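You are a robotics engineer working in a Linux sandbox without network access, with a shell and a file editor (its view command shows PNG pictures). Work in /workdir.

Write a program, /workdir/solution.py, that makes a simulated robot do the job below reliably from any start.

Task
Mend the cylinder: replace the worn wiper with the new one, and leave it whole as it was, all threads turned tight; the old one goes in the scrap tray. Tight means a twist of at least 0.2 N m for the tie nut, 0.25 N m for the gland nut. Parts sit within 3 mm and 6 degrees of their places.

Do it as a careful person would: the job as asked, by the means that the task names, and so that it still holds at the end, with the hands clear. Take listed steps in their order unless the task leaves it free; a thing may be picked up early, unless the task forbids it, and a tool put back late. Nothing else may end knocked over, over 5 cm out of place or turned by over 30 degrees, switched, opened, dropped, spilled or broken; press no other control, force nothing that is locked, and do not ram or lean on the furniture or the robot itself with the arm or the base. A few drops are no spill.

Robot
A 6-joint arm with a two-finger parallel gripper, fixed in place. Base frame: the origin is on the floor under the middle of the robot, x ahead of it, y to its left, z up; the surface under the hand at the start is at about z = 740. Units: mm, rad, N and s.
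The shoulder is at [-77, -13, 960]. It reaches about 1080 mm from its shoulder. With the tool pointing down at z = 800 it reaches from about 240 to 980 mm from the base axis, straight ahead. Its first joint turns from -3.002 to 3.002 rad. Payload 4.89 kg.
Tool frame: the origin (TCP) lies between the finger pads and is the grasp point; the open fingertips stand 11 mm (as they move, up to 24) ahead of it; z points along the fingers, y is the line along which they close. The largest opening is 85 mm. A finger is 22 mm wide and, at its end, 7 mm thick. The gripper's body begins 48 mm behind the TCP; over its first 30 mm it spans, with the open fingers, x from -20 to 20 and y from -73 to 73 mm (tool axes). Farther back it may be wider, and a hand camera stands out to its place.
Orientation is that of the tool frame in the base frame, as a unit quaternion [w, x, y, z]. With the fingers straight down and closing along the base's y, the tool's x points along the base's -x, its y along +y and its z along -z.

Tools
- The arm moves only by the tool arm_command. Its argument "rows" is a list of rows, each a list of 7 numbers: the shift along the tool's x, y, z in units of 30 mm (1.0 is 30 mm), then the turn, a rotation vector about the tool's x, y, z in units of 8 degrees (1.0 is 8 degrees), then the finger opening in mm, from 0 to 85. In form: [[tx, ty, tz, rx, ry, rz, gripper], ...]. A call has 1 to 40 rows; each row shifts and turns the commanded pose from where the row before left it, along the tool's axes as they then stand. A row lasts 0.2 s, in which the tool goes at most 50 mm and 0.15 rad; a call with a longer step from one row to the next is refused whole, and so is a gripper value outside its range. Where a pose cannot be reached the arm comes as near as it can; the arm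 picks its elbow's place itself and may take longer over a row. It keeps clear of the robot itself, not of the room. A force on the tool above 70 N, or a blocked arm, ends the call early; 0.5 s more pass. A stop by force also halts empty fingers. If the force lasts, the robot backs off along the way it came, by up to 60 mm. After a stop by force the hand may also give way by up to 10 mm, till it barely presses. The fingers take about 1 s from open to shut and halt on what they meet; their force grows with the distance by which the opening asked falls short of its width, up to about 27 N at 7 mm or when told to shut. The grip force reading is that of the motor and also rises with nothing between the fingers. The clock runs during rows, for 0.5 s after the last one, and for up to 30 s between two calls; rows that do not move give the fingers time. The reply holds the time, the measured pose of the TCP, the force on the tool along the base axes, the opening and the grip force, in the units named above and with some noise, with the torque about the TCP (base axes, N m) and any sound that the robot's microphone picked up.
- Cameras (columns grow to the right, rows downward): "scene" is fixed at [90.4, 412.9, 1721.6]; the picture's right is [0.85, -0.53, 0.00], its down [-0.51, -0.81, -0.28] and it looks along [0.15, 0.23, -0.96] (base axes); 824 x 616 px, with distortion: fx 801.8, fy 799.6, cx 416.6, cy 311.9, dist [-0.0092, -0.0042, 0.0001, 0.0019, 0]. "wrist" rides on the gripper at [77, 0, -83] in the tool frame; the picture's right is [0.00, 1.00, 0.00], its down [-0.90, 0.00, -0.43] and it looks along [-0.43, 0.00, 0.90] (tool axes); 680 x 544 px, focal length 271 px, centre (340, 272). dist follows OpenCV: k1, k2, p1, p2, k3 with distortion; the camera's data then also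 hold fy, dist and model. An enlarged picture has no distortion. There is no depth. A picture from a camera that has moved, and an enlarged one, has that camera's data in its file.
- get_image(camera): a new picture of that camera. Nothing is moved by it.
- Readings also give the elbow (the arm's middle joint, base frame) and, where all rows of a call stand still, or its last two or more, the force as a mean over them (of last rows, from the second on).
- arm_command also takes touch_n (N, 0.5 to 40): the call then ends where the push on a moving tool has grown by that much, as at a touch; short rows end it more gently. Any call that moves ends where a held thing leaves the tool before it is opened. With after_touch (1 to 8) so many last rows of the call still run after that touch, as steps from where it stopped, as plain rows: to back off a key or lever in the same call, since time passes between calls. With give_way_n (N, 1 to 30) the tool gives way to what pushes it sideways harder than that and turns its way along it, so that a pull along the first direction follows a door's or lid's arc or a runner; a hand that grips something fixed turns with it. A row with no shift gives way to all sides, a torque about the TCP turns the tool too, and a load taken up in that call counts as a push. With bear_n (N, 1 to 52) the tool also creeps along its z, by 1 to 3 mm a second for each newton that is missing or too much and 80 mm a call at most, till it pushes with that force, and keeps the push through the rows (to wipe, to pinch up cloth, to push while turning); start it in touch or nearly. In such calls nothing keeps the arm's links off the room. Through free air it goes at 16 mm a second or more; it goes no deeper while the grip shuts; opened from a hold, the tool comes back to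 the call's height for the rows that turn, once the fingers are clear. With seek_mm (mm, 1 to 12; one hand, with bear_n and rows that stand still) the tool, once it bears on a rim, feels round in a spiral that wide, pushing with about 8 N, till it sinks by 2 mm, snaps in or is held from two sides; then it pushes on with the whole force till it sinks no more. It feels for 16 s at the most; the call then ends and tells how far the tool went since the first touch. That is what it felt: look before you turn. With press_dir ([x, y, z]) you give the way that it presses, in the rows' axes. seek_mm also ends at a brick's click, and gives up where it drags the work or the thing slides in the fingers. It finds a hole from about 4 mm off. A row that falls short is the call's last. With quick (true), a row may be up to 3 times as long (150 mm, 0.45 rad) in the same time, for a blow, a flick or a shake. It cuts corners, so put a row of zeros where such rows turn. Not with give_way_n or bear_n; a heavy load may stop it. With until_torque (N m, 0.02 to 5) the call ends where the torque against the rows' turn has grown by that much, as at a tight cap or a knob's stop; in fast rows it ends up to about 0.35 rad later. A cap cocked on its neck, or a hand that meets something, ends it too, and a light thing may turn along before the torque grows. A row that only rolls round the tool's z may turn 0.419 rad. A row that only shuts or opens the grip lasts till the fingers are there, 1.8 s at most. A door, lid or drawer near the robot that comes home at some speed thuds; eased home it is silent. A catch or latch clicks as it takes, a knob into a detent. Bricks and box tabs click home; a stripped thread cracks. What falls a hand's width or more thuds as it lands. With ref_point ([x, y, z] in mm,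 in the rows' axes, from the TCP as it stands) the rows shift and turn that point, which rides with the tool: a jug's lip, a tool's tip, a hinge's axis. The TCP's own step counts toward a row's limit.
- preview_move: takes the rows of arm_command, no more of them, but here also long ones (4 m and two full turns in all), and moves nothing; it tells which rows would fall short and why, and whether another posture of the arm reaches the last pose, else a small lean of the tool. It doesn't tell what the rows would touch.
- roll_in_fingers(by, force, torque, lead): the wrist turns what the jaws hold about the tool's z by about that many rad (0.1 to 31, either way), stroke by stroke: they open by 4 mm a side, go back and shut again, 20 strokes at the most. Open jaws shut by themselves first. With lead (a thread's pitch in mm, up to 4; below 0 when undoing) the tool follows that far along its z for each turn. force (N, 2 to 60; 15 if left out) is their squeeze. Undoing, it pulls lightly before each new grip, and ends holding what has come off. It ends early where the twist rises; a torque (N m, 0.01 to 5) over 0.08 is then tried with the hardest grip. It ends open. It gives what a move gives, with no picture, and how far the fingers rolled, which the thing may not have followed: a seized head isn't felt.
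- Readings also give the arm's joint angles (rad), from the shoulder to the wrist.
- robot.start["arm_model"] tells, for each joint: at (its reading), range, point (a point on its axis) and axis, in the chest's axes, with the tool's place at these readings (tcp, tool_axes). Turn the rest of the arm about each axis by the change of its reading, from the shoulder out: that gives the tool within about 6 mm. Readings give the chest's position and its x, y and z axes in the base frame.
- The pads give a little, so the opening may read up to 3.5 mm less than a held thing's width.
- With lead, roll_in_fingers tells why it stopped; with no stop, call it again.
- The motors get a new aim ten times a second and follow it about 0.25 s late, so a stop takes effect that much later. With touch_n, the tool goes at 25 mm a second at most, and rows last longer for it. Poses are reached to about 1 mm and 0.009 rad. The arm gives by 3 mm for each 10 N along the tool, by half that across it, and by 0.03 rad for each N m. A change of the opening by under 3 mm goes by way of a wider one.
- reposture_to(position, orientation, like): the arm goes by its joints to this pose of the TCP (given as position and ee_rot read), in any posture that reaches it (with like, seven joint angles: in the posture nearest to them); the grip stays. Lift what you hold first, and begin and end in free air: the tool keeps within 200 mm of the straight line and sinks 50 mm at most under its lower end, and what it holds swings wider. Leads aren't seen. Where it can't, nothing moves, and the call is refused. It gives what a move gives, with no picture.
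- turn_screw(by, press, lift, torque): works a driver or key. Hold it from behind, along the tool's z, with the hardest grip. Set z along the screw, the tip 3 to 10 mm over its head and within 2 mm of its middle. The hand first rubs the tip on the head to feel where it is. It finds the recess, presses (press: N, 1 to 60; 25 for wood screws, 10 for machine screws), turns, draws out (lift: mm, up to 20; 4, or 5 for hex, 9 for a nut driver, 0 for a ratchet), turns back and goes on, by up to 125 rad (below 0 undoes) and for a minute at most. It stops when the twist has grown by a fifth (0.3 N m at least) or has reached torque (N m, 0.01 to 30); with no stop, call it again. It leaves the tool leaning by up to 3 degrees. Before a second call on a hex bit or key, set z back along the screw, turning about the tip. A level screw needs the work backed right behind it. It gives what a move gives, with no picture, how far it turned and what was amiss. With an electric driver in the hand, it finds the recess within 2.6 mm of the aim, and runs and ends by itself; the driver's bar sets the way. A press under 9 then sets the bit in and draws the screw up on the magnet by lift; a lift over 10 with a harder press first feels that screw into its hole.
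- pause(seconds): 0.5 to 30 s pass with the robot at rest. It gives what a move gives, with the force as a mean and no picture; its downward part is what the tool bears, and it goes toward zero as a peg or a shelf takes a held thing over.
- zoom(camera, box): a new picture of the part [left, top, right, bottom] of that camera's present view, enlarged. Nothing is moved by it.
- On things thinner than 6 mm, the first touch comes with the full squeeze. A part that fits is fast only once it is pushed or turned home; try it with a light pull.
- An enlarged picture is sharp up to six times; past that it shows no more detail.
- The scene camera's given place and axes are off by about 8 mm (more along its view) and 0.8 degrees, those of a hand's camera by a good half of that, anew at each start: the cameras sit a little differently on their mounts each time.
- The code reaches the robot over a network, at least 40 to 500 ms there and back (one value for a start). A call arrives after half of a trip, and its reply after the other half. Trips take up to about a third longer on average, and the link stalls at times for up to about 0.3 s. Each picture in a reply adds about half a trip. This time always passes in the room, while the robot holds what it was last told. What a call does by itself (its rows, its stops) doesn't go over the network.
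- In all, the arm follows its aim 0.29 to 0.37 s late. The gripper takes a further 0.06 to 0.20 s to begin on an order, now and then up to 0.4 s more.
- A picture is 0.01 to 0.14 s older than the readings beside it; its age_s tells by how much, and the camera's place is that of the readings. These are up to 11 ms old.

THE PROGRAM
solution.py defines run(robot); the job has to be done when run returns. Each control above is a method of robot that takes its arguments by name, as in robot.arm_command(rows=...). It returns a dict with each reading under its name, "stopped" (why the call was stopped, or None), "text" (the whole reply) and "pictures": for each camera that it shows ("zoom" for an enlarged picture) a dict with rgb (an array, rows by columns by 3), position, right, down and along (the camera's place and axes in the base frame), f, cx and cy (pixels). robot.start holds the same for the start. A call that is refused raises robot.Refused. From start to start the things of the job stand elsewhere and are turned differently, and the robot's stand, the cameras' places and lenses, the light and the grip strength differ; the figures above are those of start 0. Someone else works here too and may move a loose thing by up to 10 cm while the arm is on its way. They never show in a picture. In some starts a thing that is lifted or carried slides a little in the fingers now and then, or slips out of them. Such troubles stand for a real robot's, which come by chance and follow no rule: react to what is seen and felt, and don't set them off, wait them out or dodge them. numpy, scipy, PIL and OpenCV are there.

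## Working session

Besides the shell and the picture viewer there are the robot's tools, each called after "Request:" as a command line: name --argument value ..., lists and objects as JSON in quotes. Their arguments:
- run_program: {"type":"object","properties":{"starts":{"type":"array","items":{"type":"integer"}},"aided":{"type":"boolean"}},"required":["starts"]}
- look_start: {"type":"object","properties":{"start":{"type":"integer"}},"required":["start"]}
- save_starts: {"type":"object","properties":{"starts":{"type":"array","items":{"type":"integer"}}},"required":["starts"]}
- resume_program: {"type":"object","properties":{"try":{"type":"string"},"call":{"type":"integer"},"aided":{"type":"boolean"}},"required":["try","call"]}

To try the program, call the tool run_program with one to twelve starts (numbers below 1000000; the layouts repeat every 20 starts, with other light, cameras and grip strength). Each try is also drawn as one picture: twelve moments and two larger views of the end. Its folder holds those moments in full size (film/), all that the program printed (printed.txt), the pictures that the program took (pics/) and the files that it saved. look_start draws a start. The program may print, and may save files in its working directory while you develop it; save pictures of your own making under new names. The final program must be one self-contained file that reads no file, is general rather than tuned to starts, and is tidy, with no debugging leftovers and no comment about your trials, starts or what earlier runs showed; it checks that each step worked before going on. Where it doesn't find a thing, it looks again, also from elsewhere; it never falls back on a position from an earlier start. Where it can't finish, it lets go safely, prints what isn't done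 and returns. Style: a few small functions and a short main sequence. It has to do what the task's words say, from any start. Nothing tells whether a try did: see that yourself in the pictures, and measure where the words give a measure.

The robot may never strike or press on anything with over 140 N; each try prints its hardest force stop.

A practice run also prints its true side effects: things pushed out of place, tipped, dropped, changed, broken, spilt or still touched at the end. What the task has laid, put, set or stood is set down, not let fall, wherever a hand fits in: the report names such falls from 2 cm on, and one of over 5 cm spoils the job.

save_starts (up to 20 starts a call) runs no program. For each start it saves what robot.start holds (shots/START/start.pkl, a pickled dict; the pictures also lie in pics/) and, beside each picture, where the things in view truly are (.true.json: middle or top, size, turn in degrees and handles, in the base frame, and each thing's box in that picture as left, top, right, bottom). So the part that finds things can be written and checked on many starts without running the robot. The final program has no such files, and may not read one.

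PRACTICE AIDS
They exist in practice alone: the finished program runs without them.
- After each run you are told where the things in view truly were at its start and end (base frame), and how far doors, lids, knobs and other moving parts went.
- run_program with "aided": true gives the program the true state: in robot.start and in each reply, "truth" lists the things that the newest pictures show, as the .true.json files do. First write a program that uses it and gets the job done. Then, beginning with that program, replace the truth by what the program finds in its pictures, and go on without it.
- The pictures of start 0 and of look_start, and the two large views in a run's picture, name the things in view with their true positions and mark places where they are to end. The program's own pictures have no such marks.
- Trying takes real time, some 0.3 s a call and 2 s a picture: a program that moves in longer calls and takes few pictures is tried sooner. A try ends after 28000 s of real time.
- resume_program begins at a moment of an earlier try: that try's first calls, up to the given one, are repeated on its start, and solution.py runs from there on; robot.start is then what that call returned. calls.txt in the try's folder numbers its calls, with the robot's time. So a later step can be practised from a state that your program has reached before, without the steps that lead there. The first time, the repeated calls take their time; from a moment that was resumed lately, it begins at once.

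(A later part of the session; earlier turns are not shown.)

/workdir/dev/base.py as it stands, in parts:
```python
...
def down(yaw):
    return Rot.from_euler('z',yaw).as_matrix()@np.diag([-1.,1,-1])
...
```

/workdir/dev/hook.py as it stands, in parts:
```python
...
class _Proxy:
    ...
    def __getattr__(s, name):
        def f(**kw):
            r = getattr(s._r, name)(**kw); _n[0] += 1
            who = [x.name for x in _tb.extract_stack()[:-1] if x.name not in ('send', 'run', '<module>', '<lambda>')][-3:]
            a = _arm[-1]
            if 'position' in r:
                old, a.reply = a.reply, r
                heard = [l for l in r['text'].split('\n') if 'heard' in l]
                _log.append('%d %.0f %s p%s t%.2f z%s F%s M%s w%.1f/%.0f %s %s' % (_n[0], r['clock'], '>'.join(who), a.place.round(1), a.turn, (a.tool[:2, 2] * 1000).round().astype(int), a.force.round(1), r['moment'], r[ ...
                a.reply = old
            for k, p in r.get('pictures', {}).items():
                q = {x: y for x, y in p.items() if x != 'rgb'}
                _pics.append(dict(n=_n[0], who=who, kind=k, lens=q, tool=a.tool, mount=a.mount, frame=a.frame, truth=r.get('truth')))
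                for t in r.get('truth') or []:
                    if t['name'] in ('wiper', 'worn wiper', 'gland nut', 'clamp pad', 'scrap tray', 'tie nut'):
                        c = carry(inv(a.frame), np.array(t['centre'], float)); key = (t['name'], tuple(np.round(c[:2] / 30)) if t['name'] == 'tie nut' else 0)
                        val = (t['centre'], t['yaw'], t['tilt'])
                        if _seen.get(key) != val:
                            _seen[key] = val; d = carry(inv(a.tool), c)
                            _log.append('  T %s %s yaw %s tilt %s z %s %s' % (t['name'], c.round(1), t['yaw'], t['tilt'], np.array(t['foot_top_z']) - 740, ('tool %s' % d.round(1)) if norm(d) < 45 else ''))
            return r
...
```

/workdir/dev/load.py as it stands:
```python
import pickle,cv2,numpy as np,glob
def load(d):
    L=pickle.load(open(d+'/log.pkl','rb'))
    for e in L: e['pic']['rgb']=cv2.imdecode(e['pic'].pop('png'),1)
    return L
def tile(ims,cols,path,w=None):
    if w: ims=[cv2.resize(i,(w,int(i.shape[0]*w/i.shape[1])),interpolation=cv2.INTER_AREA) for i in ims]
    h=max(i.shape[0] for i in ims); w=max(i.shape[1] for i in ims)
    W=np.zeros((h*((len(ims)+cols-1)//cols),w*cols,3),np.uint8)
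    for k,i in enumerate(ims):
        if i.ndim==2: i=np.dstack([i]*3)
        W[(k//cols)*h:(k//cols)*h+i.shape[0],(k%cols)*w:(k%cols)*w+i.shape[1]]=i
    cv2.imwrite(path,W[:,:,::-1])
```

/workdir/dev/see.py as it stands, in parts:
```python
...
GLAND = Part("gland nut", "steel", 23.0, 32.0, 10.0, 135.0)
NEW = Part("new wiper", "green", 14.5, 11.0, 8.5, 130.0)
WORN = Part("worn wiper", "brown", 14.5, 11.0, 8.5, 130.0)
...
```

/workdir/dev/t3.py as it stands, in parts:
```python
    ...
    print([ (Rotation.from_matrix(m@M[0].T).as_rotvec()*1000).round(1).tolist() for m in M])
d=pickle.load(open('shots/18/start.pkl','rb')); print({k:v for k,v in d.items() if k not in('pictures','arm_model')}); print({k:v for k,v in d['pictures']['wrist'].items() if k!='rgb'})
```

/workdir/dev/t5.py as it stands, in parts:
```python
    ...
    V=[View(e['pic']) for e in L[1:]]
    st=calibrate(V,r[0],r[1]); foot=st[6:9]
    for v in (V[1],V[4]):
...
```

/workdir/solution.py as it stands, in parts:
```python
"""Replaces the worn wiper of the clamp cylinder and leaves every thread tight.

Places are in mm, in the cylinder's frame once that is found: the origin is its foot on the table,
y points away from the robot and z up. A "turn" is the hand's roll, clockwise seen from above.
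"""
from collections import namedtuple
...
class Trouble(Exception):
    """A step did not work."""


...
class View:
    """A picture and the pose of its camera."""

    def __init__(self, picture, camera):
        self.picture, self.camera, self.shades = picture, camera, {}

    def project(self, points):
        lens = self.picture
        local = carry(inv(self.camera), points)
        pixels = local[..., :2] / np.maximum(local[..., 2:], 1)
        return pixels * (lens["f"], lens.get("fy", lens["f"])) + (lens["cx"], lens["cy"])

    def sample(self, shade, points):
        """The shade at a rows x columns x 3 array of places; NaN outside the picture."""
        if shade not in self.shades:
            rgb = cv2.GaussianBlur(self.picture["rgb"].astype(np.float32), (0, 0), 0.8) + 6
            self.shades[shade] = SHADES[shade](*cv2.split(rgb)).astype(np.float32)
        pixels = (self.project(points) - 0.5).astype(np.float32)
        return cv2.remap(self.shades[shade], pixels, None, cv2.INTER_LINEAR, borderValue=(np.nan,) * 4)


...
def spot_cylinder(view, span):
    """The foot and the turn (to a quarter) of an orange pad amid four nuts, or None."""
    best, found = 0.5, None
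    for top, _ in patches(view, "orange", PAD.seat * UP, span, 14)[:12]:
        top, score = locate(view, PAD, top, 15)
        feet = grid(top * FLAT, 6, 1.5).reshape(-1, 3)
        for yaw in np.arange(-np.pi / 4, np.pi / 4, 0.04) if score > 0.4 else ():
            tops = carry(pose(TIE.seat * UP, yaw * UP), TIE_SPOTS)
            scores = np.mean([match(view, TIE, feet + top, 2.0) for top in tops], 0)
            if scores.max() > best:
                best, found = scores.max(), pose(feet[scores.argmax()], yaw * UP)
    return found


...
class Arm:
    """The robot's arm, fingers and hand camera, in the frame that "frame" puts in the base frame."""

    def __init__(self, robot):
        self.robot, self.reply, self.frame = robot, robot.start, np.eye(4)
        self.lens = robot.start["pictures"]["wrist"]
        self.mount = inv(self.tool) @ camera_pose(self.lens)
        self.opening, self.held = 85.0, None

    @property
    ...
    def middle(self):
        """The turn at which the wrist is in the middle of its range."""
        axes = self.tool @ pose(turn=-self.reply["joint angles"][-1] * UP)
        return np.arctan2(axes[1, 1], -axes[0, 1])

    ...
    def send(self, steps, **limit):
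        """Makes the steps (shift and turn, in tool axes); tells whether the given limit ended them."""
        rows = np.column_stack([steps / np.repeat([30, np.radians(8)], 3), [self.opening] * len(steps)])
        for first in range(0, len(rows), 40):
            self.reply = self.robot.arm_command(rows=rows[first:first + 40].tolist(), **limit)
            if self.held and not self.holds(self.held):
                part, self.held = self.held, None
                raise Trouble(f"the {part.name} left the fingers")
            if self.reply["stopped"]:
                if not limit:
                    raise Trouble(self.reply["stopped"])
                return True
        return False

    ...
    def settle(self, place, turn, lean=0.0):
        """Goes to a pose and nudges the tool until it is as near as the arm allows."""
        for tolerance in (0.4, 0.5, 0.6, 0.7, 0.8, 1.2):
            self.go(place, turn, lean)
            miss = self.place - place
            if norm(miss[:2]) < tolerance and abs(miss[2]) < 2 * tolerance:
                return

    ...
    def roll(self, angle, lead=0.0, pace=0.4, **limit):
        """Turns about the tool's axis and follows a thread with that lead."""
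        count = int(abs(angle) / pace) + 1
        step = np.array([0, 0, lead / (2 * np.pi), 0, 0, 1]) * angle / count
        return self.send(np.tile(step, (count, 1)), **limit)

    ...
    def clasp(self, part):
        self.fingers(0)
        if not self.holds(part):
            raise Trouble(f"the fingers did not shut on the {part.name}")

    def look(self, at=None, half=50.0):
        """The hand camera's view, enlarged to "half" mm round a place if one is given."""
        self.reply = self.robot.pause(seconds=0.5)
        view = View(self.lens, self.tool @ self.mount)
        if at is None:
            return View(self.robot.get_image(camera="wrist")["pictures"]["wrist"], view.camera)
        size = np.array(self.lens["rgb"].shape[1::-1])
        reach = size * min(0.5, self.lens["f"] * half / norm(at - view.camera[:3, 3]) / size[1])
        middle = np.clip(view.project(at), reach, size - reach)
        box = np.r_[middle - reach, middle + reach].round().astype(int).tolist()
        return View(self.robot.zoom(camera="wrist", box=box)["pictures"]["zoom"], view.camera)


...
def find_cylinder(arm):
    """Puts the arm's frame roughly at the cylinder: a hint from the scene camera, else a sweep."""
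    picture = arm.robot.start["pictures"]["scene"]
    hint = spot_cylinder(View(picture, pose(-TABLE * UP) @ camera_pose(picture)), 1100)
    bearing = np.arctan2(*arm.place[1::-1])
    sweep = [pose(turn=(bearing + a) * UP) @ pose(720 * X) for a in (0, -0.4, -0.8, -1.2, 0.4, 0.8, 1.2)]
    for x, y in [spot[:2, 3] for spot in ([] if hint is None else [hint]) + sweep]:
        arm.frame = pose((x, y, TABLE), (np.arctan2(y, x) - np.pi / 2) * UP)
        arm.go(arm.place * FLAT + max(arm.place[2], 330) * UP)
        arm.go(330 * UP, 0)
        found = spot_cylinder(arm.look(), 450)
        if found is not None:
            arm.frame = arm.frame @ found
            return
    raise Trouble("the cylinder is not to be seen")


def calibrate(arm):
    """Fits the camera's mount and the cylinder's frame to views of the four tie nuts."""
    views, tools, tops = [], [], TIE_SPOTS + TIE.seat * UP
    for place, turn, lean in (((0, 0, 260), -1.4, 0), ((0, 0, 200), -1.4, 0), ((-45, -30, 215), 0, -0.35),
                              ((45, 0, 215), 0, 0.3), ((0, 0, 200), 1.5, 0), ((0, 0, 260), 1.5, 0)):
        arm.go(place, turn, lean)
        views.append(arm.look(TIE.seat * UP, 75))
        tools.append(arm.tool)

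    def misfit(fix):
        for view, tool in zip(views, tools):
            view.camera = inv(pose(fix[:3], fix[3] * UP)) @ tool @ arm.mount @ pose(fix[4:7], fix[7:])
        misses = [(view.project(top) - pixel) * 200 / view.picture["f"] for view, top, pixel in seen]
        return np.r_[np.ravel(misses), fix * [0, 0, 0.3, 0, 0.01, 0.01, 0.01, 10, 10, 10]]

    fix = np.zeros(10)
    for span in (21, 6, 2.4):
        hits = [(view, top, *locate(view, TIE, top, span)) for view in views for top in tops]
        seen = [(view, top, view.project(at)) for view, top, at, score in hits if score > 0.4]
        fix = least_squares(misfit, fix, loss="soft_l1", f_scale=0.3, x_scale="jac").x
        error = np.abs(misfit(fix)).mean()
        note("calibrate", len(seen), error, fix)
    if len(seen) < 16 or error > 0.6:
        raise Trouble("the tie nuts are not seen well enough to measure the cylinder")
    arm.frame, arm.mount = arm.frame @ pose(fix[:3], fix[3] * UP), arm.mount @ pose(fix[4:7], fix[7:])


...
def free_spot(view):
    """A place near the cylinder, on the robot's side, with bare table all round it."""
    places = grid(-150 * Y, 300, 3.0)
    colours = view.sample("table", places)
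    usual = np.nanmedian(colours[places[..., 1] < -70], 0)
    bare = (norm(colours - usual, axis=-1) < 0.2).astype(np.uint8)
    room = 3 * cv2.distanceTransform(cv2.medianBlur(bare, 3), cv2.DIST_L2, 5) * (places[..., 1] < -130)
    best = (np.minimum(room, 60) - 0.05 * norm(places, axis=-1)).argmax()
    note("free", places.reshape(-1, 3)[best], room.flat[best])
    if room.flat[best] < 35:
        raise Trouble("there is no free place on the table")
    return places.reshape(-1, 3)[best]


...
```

```bash
cd /workdir; cp dev/core.py dev/core1.py; cat > dev/core.py <<'E'
"""Replaces the worn wiper of the clamp cylinder and leaves every thread tight.

Places are in mm, in the cylinder's frame once that is found: the origin is its foot on the table,
y points away from the robot and z up. A "turn" is the hand's roll, clockwise seen from above.
"""
from collections import namedtuple
from contextlib import suppress

import cv2
import numpy as np
from numpy.linalg import inv, norm
from scipy.optimize import least_squares
from scipy.spatial.transform import Rotation

X, Y, UP = np.eye(3)
FLAT = X + Y
TABLE = 740.0       # in the base frame
ROD_TOP = 157.0
TRAVEL = 215.0      # with the tool at this height, a held part clears the cylinder
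PITCH = 1.5         # of the gland nut's thread
STROKE = 2.35       # the wrist turns this far to either side of its middle
TRIES = 6

# holes: radii in the top and bottom face; seat: height of the middle when fitted;
# grip: height of the tool over the middle when holding it
Part = namedtuple("Part", "name shade radius height holes seat grip")
PAD = Part("clamp pad", "orange", 15.0, 15.2, (0, 6), 155.6, 18.6)
GLAND = Part("gland nut", "steel", 22.5, 32.0, (10, 18), 119.0, 21.0)
WORN = Part("worn wiper", "brown", 14.5, 11.0, (10.5, 8.5), 124.5, 20.5)
NEW = Part("new wiper", "green", 14.5, 11.0, (10.5, 8.5), 124.5, 20.5)
TIE = Part("tie nut", "steel", 13.0, 15.0, (4.5, 4.5), 104.5, 19.5)
TIE_SPOTS = np.array([[39.0, -39, 0], [39, 39, 0], [-39, 39, 0], [-39, -39, 0]])

# The cylinder as blocks (x, y, half length, half width, added radius, height): plate, head, the rest.
CYLINDER = [(0, 0, 95, 58, 0, 10), (0, 0, 51, 51, 0, 97), (0, 0, 0, 0, 23, 165),
            (0, 0, 76, 0, 12, 44), (38, 0, 38, 0, 12, 115),
            *[(x, y, 0, 0, 13, 112) for x, y, _ in TIE_SPOTS],
            *[(x, y, 0, 0, 9, 18) for x in (-81, 81) for y in (-44, 44)]]

# How much a pixel looks like each material; a step of 1 is a clear edge.
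SHADES = {
    "steel": lambda r, g, b: 4 * np.log(b),
    "green": lambda r, g, b: np.clip(8 * (g - r) / (g + r), 0, 2),
    "orange": lambda r, g, b: np.clip(np.minimum(8 * (r - g) / (r + g) - 1, 16 * (g - b) / r - 1), 0, 2),
    "red": lambda r, g, b: np.minimum(8 * (r - g) / (r + g) - 1, 3.8 - 16 * (g - b) / r),
    "brown": lambda r, g, b: np.clip(6 - 36 * abs((r - g) / (r + g) - 0.23), 0, 3 * np.log(262 / r)),
    "table": lambda r, g, b: np.log(np.dstack([r / g, b / g, g ** 0.25])),
}


class Trouble(Exception):
    """A step did not work."""


def unit(vectors):
    return vectors / (norm(vectors, axis=-1, keepdims=True) + 1e-9)


def pose(shift=(0, 0, 0), turn=(0, 0, 0)):
    matrix = np.eye(4)
    matrix[:3, :3], matrix[:3, 3] = Rotation.from_rotvec(turn).as_matrix(), shift
    return matrix


def hand_pose(place, turn, lean=0.0):
    """Fingers down; at turn 0 the camera is on the robot's side. Leaning lifts the camera."""
    return pose(place, (np.pi / 2 - turn) * UP) @ pose(turn=(np.pi + lean) * Y)


def carry(matrix, points):
    return points @ matrix[:3, :3].T + matrix[:3, 3]


def grid(middle, span, step, u=X, v=Y):
    ticks = np.arange(-span, span + step / 2, step)
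    return middle + ticks[None, :, None] * u + ticks[:, None, None] * v


def floor(places):
    """The height of the table, base plate or head under each place."""
    return np.max([top * (abs(places[..., :2]) < half).all(-1) for _, _, *half, _, top in CYLINDER[:2]], 0)


# Seeing

def camera_pose(picture):
    columns = [picture[key] for key in ("right", "down", "along", "position")]
    matrix = np.vstack([np.column_stack(columns), [0, 0, 0, 1]])
    return pose(matrix[:3, 3], Rotation.from_matrix(matrix[:3, :3]).as_rotvec())


class View:
    """A picture and the pose of its camera."""

    def __init__(self, picture, camera):
        self.picture, self.camera, self.shades = picture, camera, {}

    def project(self, points):
        lens = self.picture
        local = carry(inv(self.camera), points)
        pixels = local[..., :2] / np.maximum(local[..., 2:], 1)
        return pixels * (lens["f"], lens.get("fy", lens["f"])) + (lens["cx"], lens["cy"])

    def sample(self, shade, pixels):
        """The shade at a rows x columns x 2 array of pixels; NaN outside the picture."""
        if shade not in self.shades:
            rgb = cv2.GaussianBlur(self.picture["rgb"].astype(np.float32), (0, 0), 0.8) + 6
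            self.shades[shade] = SHADES[shade](*cv2.split(rgb)).astype(np.float32)
        pixels = (pixels - 0.5).astype(np.float32)
        return cv2.remap(self.shades[shade], pixels, None, cv2.INTER_LINEAR, borderValue=(np.nan,) * 4)


def edge(view, shade, middles, axis, radius, face, gap, whole=False):
    """How clearly (up to 1) the shade ends at a circle, "face" mm from each middle along the axis
    toward the camera; or, if "whole", at the outline of the cylinder that has this circle as its end."""
    sight = view.camera[:3, 3] - middles.reshape(-1, 1, 3)
    axis = axis * np.copysign(1, sight @ axis)[..., None]
    side = unit(np.cross(axis, sight))
    angles = np.linspace(0, 2 * np.pi, 48, endpoint=False)[:, None]
    ends = -np.clip(5 * np.cos(angles), -1, 1) if whole else np.ones_like(angles)
    shape = np.hstack([radius * np.cos(angles), radius * np.sin(angles), face * ends])
    rim = view.project(middles.reshape(-1, 1, 3) + shape @ np.hstack([np.cross(side, axis), side, axis]))
    along = unit(np.roll(rim, -1, 1) - np.roll(rim, 1, 1))
    out = along[..., ::-1] * (-1, 1) * gap * view.picture["f"] / norm(sight, axis=-1, keepdims=True)
    return np.nan_to_num(np.tanh(view.sample(shade, rim - out) - view.sample(shade, rim + out))).mean(1)


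def match(view, part, middles, gap, axis=UP):
    """How well (up to 1) the part shows if its middle is at each of these places."""
    def circle(radius, whole=False):
        return edge(view, part.shade, middles, axis, radius, part.height / 2, gap, whole)

    if part.shade == "steel":
        return (2 * circle(part.radius) - circle(part.holes[0])) / 3
    return circle(part.radius, whole=True)


def locate(view, part, guess, span, u=X, v=Y, axis=UP, resting=False):
    """Searches round "guess" along u and v; gives how well the part fits at best, and its middle."""
    score = 0
    for step in (3.0, 1.2, 0.45, 0.15):
        if span >= 2 * step:
            middles = grid(guess, span, step, u, v).reshape(-1, 3)
            if resting:
                middles[:, 2] = floor(middles) + (part.height / 2 if axis[2] else part.radius)
            scores = match(view, part, middles, max(step, 0.4), axis)
            guess, span = middles[scores.argmax()], 2 * step
            score = max(score, scores.max()) if step < 2 else 0
    return score, guess


def patches(view, shade, middle, span, least):
    """Corners of the rectangles round a shade's patches on the level plane through "middle"."""
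    def outlines(mask):
        return cv2.findContours(mask, cv2.RETR_EXTERNAL, cv2.CHAIN_APPROX_SIMPLE)[0]

    places = grid(middle, span, 2.0)
    mask = (view.sample(shade, view.project(places)) > 1).astype(np.uint8)
    mask = cv2.drawContours(mask, outlines(mask), -1, 1, cv2.FILLED)
    disc = cv2.getStructuringElement(cv2.MORPH_ELLIPSE, (least // 4 * 2 + 1,) * 2)
    found = sorted(outlines(cv2.morphologyEx(mask, cv2.MORPH_OPEN, disc)), key=cv2.contourArea)[::-1]
    return [places[0, 0] + cv2.boxPoints(cv2.minAreaRect(outline)) @ [2 * X, 2 * Y] for outline in found]


def spot_cylinder(view, span):
    """The foot and the turn (to a quarter) of an orange pad amid four nuts, or None."""
    best, found = 0.5, None
    for corners in patches(view, "orange", PAD.seat * UP, span, 14)[:12]:
        score, pad = locate(view, PAD, corners.mean(0), 15)
        feet = grid(pad * FLAT, 6, 1.5).reshape(-1, 3)
        for yaw in np.arange(-np.pi / 4, np.pi / 4, 0.04) if score > 0.4 else ():
            nuts = carry(pose(TIE.seat * UP, yaw * UP), TIE_SPOTS)
            scores = np.mean([match(view, TIE, feet + nut, 2.0) for nut in nuts], 0)
            if scores.max() > best:
                best, found = scores.max(), pose(feet[scores.argmax()], yaw * UP)
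    return found


def spot_tray(view):
    """The corners of the tray's rim, or None."""
    for corners in patches(view, "red", 28 * UP, 450, 34):
        if norm(np.sort(norm(np.diff(corners[:3], axis=0), axis=1)) - (85, 110)) < 18:
            return corners
    return None


def spot_part(view, part, guess, span, headings):
    """Score, middle and axis of a loose part that stands, or lies with one of so many headings."""
    angles = np.linspace(0, np.pi, headings, endpoint=False)
    axes = [UP, *(np.cos(angle) * X + np.sin(angle) * Y for angle in angles)]
    return max(((*locate(view, part, guess, span, axis=axis, resting=True), axis) for axis in axes),
               key=lambda hit: hit[0])


def free_spot(view, wanted):
    """A place near the cylinder, on the robot's side, with bare table some "wanted" mm round it."""
    places = grid(-150 * Y, 300, 3.0)
    colours = view.sample("table", view.project(places))
    usual = np.nanmedian(colours[places[..., 1] < -70], 0)
    bare = (norm(colours - usual, axis=-1) < 0.2).astype(np.uint8)
    room = 3 * cv2.distanceTransform(cv2.medianBlur(bare, 3), cv2.DIST_L2, 5) * (places[..., 1] < -130)
    best = (np.minimum(room, wanted) - 0.05 * norm(places, axis=-1)).argmax()
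    note("free", places.reshape(-1, 3)[best], room.flat[best])
    if room.flat[best] < 35:
        raise Trouble("there is no free place on the table")
    return places.reshape(-1, 3)[best]


# Moving

class Arm:
    """The robot's arm, fingers and hand camera, in the frame that "frame" puts in the base frame."""

    def __init__(self, robot):
        self.robot, self.reply, self.frame = robot, robot.start, np.eye(4)
        self.shoulder = np.add(robot.start["chest position"], robot.start["arm_model"]["point"][0])
        self.lens = robot.start["pictures"]["wrist"]
        self.mount = inv(self.tool) @ camera_pose(self.lens)
        self.opening, self.held, self.bumps = 85.0, None, []

    @property
    def tool(self):
        turn = Rotation.from_quat(np.roll(self.reply["ee_rot"], -1)).as_rotvec()
        return inv(self.frame) @ pose(self.reply["position"], turn)

    @property
    def place(self):
        return self.tool[:3, 3]

    @property
    def turn(self):
        """Taken within half a round of where the wrist's joint puts it."""
        joint = self.reply["joint angles"][-1]
        return joint + (np.arctan2(self.tool[1, 1], -self.tool[0, 1]) - joint + np.pi) % (2 * np.pi) - np.pi

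    @property
    def middle(self):
        """The turn at which the wrist is in the middle of its range."""
        return self.turn - self.reply["joint angles"][-1]

    def reachable(self, place):
        """The place, drawn in as far as the stretched arm needs with the fingers down."""
        away = place - carry(inv(self.frame), self.shoulder)
        reach = np.hypot(np.sqrt(812 ** 2 - (away[2] + 242) ** 2) + 100, 133)
        return place - away * FLAT * max(0, 1 - reach / norm(away[:2]))

    def send(self, steps, **limit):
        """Makes the steps (shift and turn, in tool axes); tells whether the given limit ended them."""
        rows = np.column_stack([steps / np.repeat([30, np.radians(8)], 3), [self.opening] * len(steps)])
        for first in range(0, len(rows), 40):
            self.reply = self.robot.arm_command(rows=rows[first:first + 40].tolist(), **limit)
            if self.held and not self.holds(self.held):
                part, self.held = self.held, None
                raise Trouble(f"the {part.name} left the fingers")
            if self.reply["stopped"]:
                if not limit:
                    raise Trouble(self.reply["stopped"])
                return True
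        return False

    def go(self, place, turn=None, lean=0.0, pace=25.0, **limit):
        """A straight move of about "pace" mm a row; without a limit it starts and ends softly."""
        start = np.r_[self.place, self.turn, np.arcsin(self.tool[2, 0])]
        way = np.r_[self.reachable(place), start[3] if turn is None else turn, lean] - start
        shares = np.linspace(0, 1, int(max(norm(way[:3]) / pace, norm(way[3:]) / 0.09)) + 2)[1:]
        if not limit:
            shares = np.r_[np.sin(shares * np.pi / 2) ** 2, 1]
        poses = [self.tool] + [hand_pose(q[:3], *q[3:]) for q in start + shares[:, None] * way]
        steps = [inv(a) @ b for a, b in zip(poses, poses[1:])]
        return self.send(np.array([[*s[:3, 3], *Rotation.from_matrix(s[:3, :3]).as_rotvec()]
                                   for s in steps]), **limit)

    def settle(self, place, turn, lean=0.0):
        """Goes to a pose and nudges the tool until it is as near as the arm allows."""
        for tolerance in (0.4, 0.5, 0.6, 0.7, 0.8, 1.2):
            self.go(place, turn, lean)
            miss = self.place - place
            if norm(miss[:2]) < tolerance and abs(miss[2]) < 2 * tolerance:
                return

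    def rise(self):
        if self.place[2] < TRAVEL - 5:
            self.go(self.place * FLAT + TRAVEL * UP, pace=15)

    def hover(self, place, turn=0.0, height=TRAVEL):
        """Rises, then goes over a place."""
        self.rise()
        self.go(place * FLAT + height * UP, turn)

    def roll(self, angle, lead=0.0, pace=0.4, **limit):
        """Turns about the tool's axis and follows a thread with that lead."""
        count = int(abs(angle) / pace) + 1
        step = np.array([0, 0, lead / (2 * np.pi), 0, 0, 1]) * angle / count
        return self.send(np.tile(step, (count, 1)), **limit)

    def fingers(self, opening):
        self.opening, self.held = opening, None
        self.send(np.zeros((1, 6)))

    def holds(self, part):
        return abs(self.reply["grip_width"] - 2 * part.radius) < 4

    def clasp(self, part, loose=True):
        self.fingers(0)
        if not self.holds(part):
            raise Trouble(f"the fingers did not shut on the {part.name}")
        self.held = part if loose else None

    def look(self, at=None, half=50.0):
        """The hand camera's view, enlarged to "half" mm round a place if one is given."""
        self.reply = self.robot.pause(seconds=0.5)
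        view = View(self.lens, self.tool @ self.mount)
        if at is None:
            return View(self.robot.get_image(camera="wrist")["pictures"]["wrist"], view.camera)
        size = np.array(self.lens["rgb"].shape[1::-1])
        reach = size * min(0.5, self.lens["f"] * half / norm(at - view.camera[:3, 3]) / size[1])
        middle = np.clip(view.project(at), reach, size - reach)
        box = np.r_[middle - reach, middle + reach].round().astype(int).tolist()
        return View(self.robot.zoom(camera="wrist", box=box)["pictures"]["zoom"], view.camera)


# Finding things

def find_cylinder(arm):
    """Puts the arm's frame roughly at the cylinder: a hint from the scene camera, else a sweep."""
    picture = arm.robot.start["pictures"]["scene"]
    hint = spot_cylinder(View(picture, pose(-TABLE * UP) @ camera_pose(picture)), 1100)
    bearing = np.arctan2(*arm.robot.start["position"][1::-1])
    sweep = [pose(turn=(bearing + a) * UP) @ pose(720 * X) for a in (0, -0.4, -0.8, -1.2, 0.4, 0.8, 1.2)]
    for x, y in [spot[:2, 3] for spot in ([] if hint is None else [hint]) + sweep]:
        arm.frame = pose((x, y, TABLE), (np.arctan2(y, x) - np.pi / 2) * UP)
        arm.go(arm.place * FLAT + max(arm.place[2], 330) * UP)
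        arm.go(330 * UP, 0)
        found = spot_cylinder(arm.look(), 450)
        if found is not None:
            arm.frame = arm.frame @ found
            return
    raise Trouble("the cylinder is not to be seen")


def measure_cylinder(arm):
    """Fits the camera's mount and the cylinder's frame to views of the four tie nuts."""
    find_cylinder(arm)
    views, tools, nuts = [], [], TIE_SPOTS + TIE.seat * UP
    for place, turn, lean in (((0, 0, 260), -1.4, 0), ((0, 0, 200), -1.4, 0), ((-45, -30, 215), 0, -0.35),
                              ((45, 0, 215), 0, 0.3), ((0, 0, 200), 1.5, 0), ((0, 0, 260), 1.5, 0)):
        arm.go(place, turn, lean)
        views.append(arm.look(nuts.mean(0) + TIE.height / 2 * UP, 75))
        tools.append(arm.tool)

    def misfit(fix):
        for view, tool in zip(views, tools):
            view.camera = inv(pose(fix[:3], fix[3] * UP)) @ tool @ arm.mount @ pose(fix[4:7], fix[7:])
        misses = [(view.project(top) - pixel) * 200 / view.picture["f"] for view, top, pixel in seen]
        return np.r_[np.ravel(misses), fix * [0, 0, 0.3, 0, 0.01, 0.01, 0.01, 10, 10, 10]]

    fix, up = np.zeros(10), TIE.height / 2 * UP
    for span in (21, 6, 2.4):
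        hits = [(view, nut, *locate(view, TIE, nut, span)) for view in views for nut in nuts]
        seen = [(view, nut + up, view.project(at + up)) for view, nut, score, at in hits if score > 0.4]
        fix = least_squares(misfit, fix, loss="soft_l1", f_scale=0.3, x_scale="jac").x
        error = np.abs(misfit(fix)).mean()
    note("calibrate", len(seen), error, fix)
    if len(seen) < 16 or error > 0.6:
        raise Trouble("the tie nuts are not seen well enough to measure the cylinder")
    arm.frame, arm.mount = arm.frame @ pose(fix[:3], fix[3] * UP), arm.mount @ pose(fix[4:7], fix[7:])


def note(*words):
    pass
E
cat > dev/data.py <<'E'
import pickle,glob,os,sys,numpy as np
from PIL import Image
sys.path.insert(0,'/workdir/dev')
from core import *
np.set_printoptions(precision=2,suppress=True,linewidth=200)
TN={'clamp pad':PAD,'gland nut':GLAND,'worn wiper':WORN,'wiper':NEW}
def pics(d,want=None):
    P=pickle.load(open(d+'/pics.pkl','rb')); F=sorted(f for f in glob.glob(d+'/pics/*.png') if not os.path.basename(f).startswith('000'))
    for p,f in zip(P,F):
        if want and not want(p): continue
        p['file']=f; p['view']=View(dict(p['lens'],rgb=np.array(Image.open(f).convert('RGB'))),p['tool']@p['mount'])
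        p['T']={t['name']:dict(t,c=carry(inv(p['frame']),np.array(t['centre'],float))) for t in p['truth'] or []}
        yield p
E
cat > dev/t8.py <<'E'
from data import *
import time,collections
D=collections.defaultdict(list)
for d in sorted(glob.glob('/workdir/runs/016_*')):
    k=0
    for p in pics(d,lambda p:'seated' in p['who']):
        for part in (PAD,GLAND,WORN,NEW):
            s,m=locate(p['view'],part,(part.seat+15)*UP,21,0*Y,UP); D[k,part.name].append((s,m[2]-part.seat))
        k+=1
    for p in pics(d,lambda p:'outlooks' in p['who'] and 'pick_up' in p['who']):
        if 'worn wiper' in p['T']:
            c=p['T']['worn wiper']['c']; s,m=locate(p['view'],WORN,c+(7,-5,0),30); D[9,'tray'].append((s,norm(m-c)))
for k,v in D.items():
    v=np.array(v); print(k,len(v),v[:,0].min().round(2),v[:,0].max().round(2),v[:,1].min().round(1),v[:,1].max().round(1))
t=time.time(); print(spot_part(p['view'],PAD,-97*Y,255,4),time.time()-t)
E
cd dev; python3 t8.py
```

```text
Traceback (most recent call last):
  File "/workdir/dev/t8.py", line 6, in <module>
    for p in pics(d,lambda p:'seated' in p['who']):
             ~~~~^^^^^^^^^^^^^^^^^^^^^^^^^^^^^^^^^
  File "/workdir/dev/data.py", line 12, in pics
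    p['T']={t['name']:dict(t,c=carry(inv(p['frame']),np.array(t['centre'],float))) for t in p['truth'] or []}
                                                              ~^^^^^^^^^^
KeyError: 'centre'
```

```bash
cd /workdir/dev; sed -i "s/for t in p\['truth'\] or \[\]}/for t in p['truth'] or [] if 'centre' in t}/" data.py; python3 t8.py
```

```text
(0, 'clamp pad') 12 0.93 0.96 -0.5 0.8
(0, 'gland nut') 12 0.59 0.65 -1.0 0.9
(0, 'worn wiper') 12 0.16 0.45 -8.2 38.7
(0, 'new wiper') 12 0.0 0.0 -15.3 -9.3
(1, 'clamp pad') 11 0.07 0.13 -0.8 3.5
(1, 'gland nut') 11 0.91 0.94 -0.2 0.6
(1, 'worn wiper') 11 0.08 0.2 -10.1 30.8
(1, 'new wiper') 11 0.0 0.01 -0.9 20.1
(2, 'clamp pad') 11 0.02 0.08 -4.3 11.8
(2, 'gland nut') 11 0.1 0.26 -12.0 42.0
(2, 'worn wiper') 11 0.33 0.61 -13.5 0.3
(2, 'new wiper') 11 0.0 0.01 -14.0 44.4
(3, 'clamp pad') 10 0.0 0.02 -3.0 20.0
(3, 'gland nut') 10 0.21 0.35 -13.8 -0.2
(3, 'worn wiper') 10 0.03 0.27 -15.3 36.6
(3, 'new wiper') 10 0.75 0.76 -0.6 2.1
(4, 'clamp pad') 10 0.06 0.13 0.0 3.5
(4, 'gland nut') 10 0.91 0.94 -0.4 0.6
(4, 'worn wiper') 10 0.07 0.16 -10.8 32.1
(4, 'new wiper') 10 0.0 0.03 18.8 36.3
(5, 'clamp pad') 7 0.93 0.96 -0.9 0.5
(5, 'gland nut') 7 0.59 0.64 -0.8 0.3
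(5, 'worn wiper') 7 0.18 0.5 -6.3 38.4
(5, 'new wiper') 7 0.0 0.0 -15.3 -6.3
(9, 'tray') 34 0.37 0.94 0.5 31.3
(np.float32(0.41511717), array([ -2.25,  13.25, 112.  ]), array([0., 1., 0.])) 1.940976619720459
```

```bash
cd /workdir/dev; cat > t9.py <<'E'
from data import *
from load import tile
ims=[]
for s in (1,3,6,15,7,12):
    d=f'/workdir/runs/016_start{s}'
    P=list(pics(d,lambda p:'seated' in p['who']))
    v=P[2]['view']; v.sample('brown',np.zeros((1,1,2))); ims+=[v.picture['rgb'],np.clip(v.shades['brown']*50,0,255).astype(np.uint8)]
    px=v.project(np.array([[0,-12.5,130],[0,-14.5,124],[12.5,0,130],[0,-17.5,119],[30,0,97.]])).astype(int)
    print(s,[v.picture['rgb'][y-2:y+3,x-2:x+3].mean((0,1)).round().astype(int).tolist() for x,y in px])
tile(ims,4,'/workdir/v/a.png',400)
E
python3 t9.py
```

```text
1 [[58, 42, 25], [30, 19, 8], [74, 56, 36], [52, 37, 10], [54, 52, 48]]
3 [[58, 43, 27], [34, 23, 12], [82, 62, 41], [58, 41, 15], [57, 54, 51]]
6 [[47, 36, 25], [26, 18, 9], [58, 46, 32], [46, 35, 12], [39, 39, 41]]
15 [[65, 48, 29], [36, 23, 11], [76, 55, 35], [66, 46, 14], [50, 46, 43]]
7 [[55, 42, 27], [28, 19, 9], [68, 53, 36], [52, 38, 13], [50, 49, 47]]
12 [[55, 40, 24], [29, 18, 8], [64, 46, 29], [50, 34, 10], [43, 40, 38]]
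```

View /workdir/v/a.png

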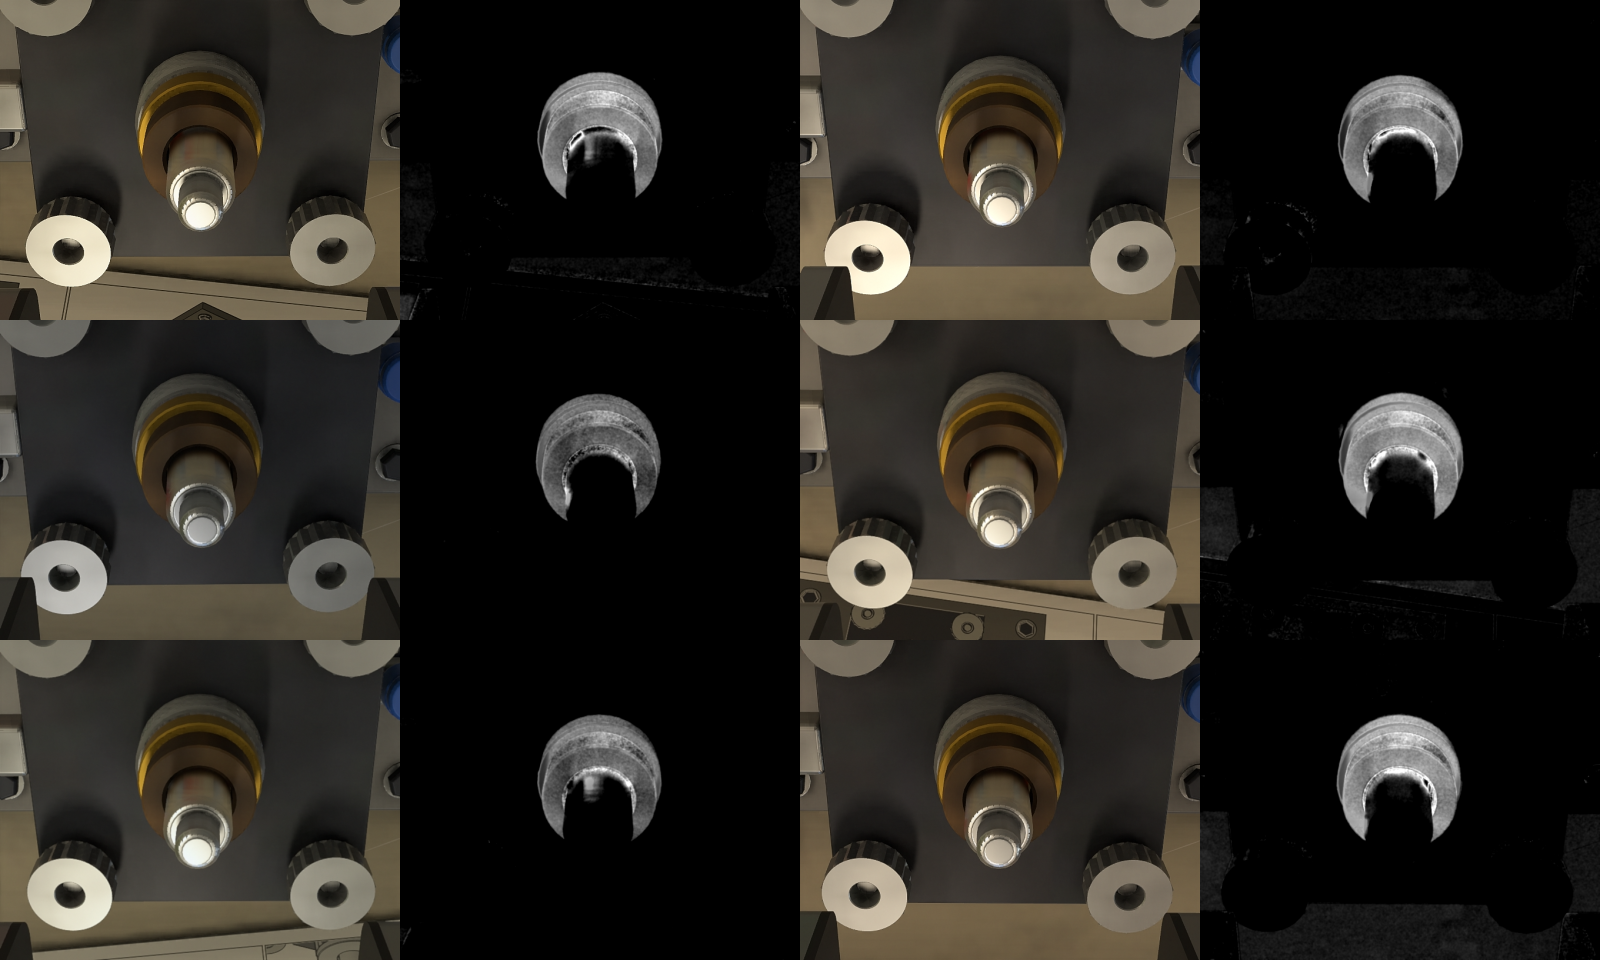

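```bash
cd /workdir/dev; python3 - <<'E'
s=open('core.py').read()
a=s.index('    "brown":'); b=s.index('    "table":')
s=s[:a]+'''    "brown": lambda r, g, b: np.clip(np.minimum(6 - 36 * abs((r - g) / (r + g) - 0.23), 20 * b / g - 8.5),
                                     0, 3 * np.log(262 / r)),
'''+s[b:]
open('core.py','w').write(s)
E
python3 t8.py | grep -i "worn\|tray"; cat > t9.py <<'E'
from data import *
from load import tile
ims=[]
for s in (1,3,6,15,7,12):
    d=f'/workdir/runs/016_start{s}'
    P=list(pics(d,lambda p:'seated' in p['who'] or 'in_hand' in p['who'] or 'outlooks' in p['who']))
    for p in ([p for p in P if 'seated' in p['who']][2],[p for p in P if 'in_hand' in p['who']][2],[p for p in P if 'outlooks' in p['who']][1]):
        v=p['view']; v.sample('brown',np.zeros((1,1,2))); ims+=[np.clip(v.shades['brown']*50,0,255).astype(np.uint8)]
    c=p['T']['worn wiper']['c']; print(s,c,locate(v,WORN,c+(7,-5,0),30))
tile(ims,6,'/workdir/v/a.png',280)
E
python3 t9.py
```

```text
(0, 'worn wiper') 12 0.16 0.44 -8.2 38.7
(1, 'worn wiper') 11 0.08 0.2 -10.1 30.8
(2, 'worn wiper') 11 0.67 0.78 -0.5 1.1
(3, 'worn wiper') 10 0.0 0.15 -13.3 36.6
(4, 'worn wiper') 10 0.06 0.15 -10.8 30.9
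(5, 'worn wiper') 7 0.18 0.51 -6.3 38.4
(9, 'tray') 34 0.37 0.94 0.5 31.3
1 [ 113.35 -165.87    9.22] (np.float32(0.731822), array([ 114.95, -168.47,    9.22]))
3 [161.43  51.09   8.96] (np.float32(0.86826086), array([164.98,  53.14,   8.96]))
6 [174.83  27.19   9.57] (np.float32(0.78028125), array([177.33,  27.44,   9.57]))
15 [197.29  26.79   9.62] (np.float32(0.79943496), array([202.19,  30.49,   9.62]))
7 [  56.83 -142.79    9.51] (np.float32(0.92254144), array([  56.78, -143.59,    9.51]))
12 [157.78  42.35   9.5 ] (np.float32(0.917628), array([159.83,  43.8 ,   9.5 ]))
```

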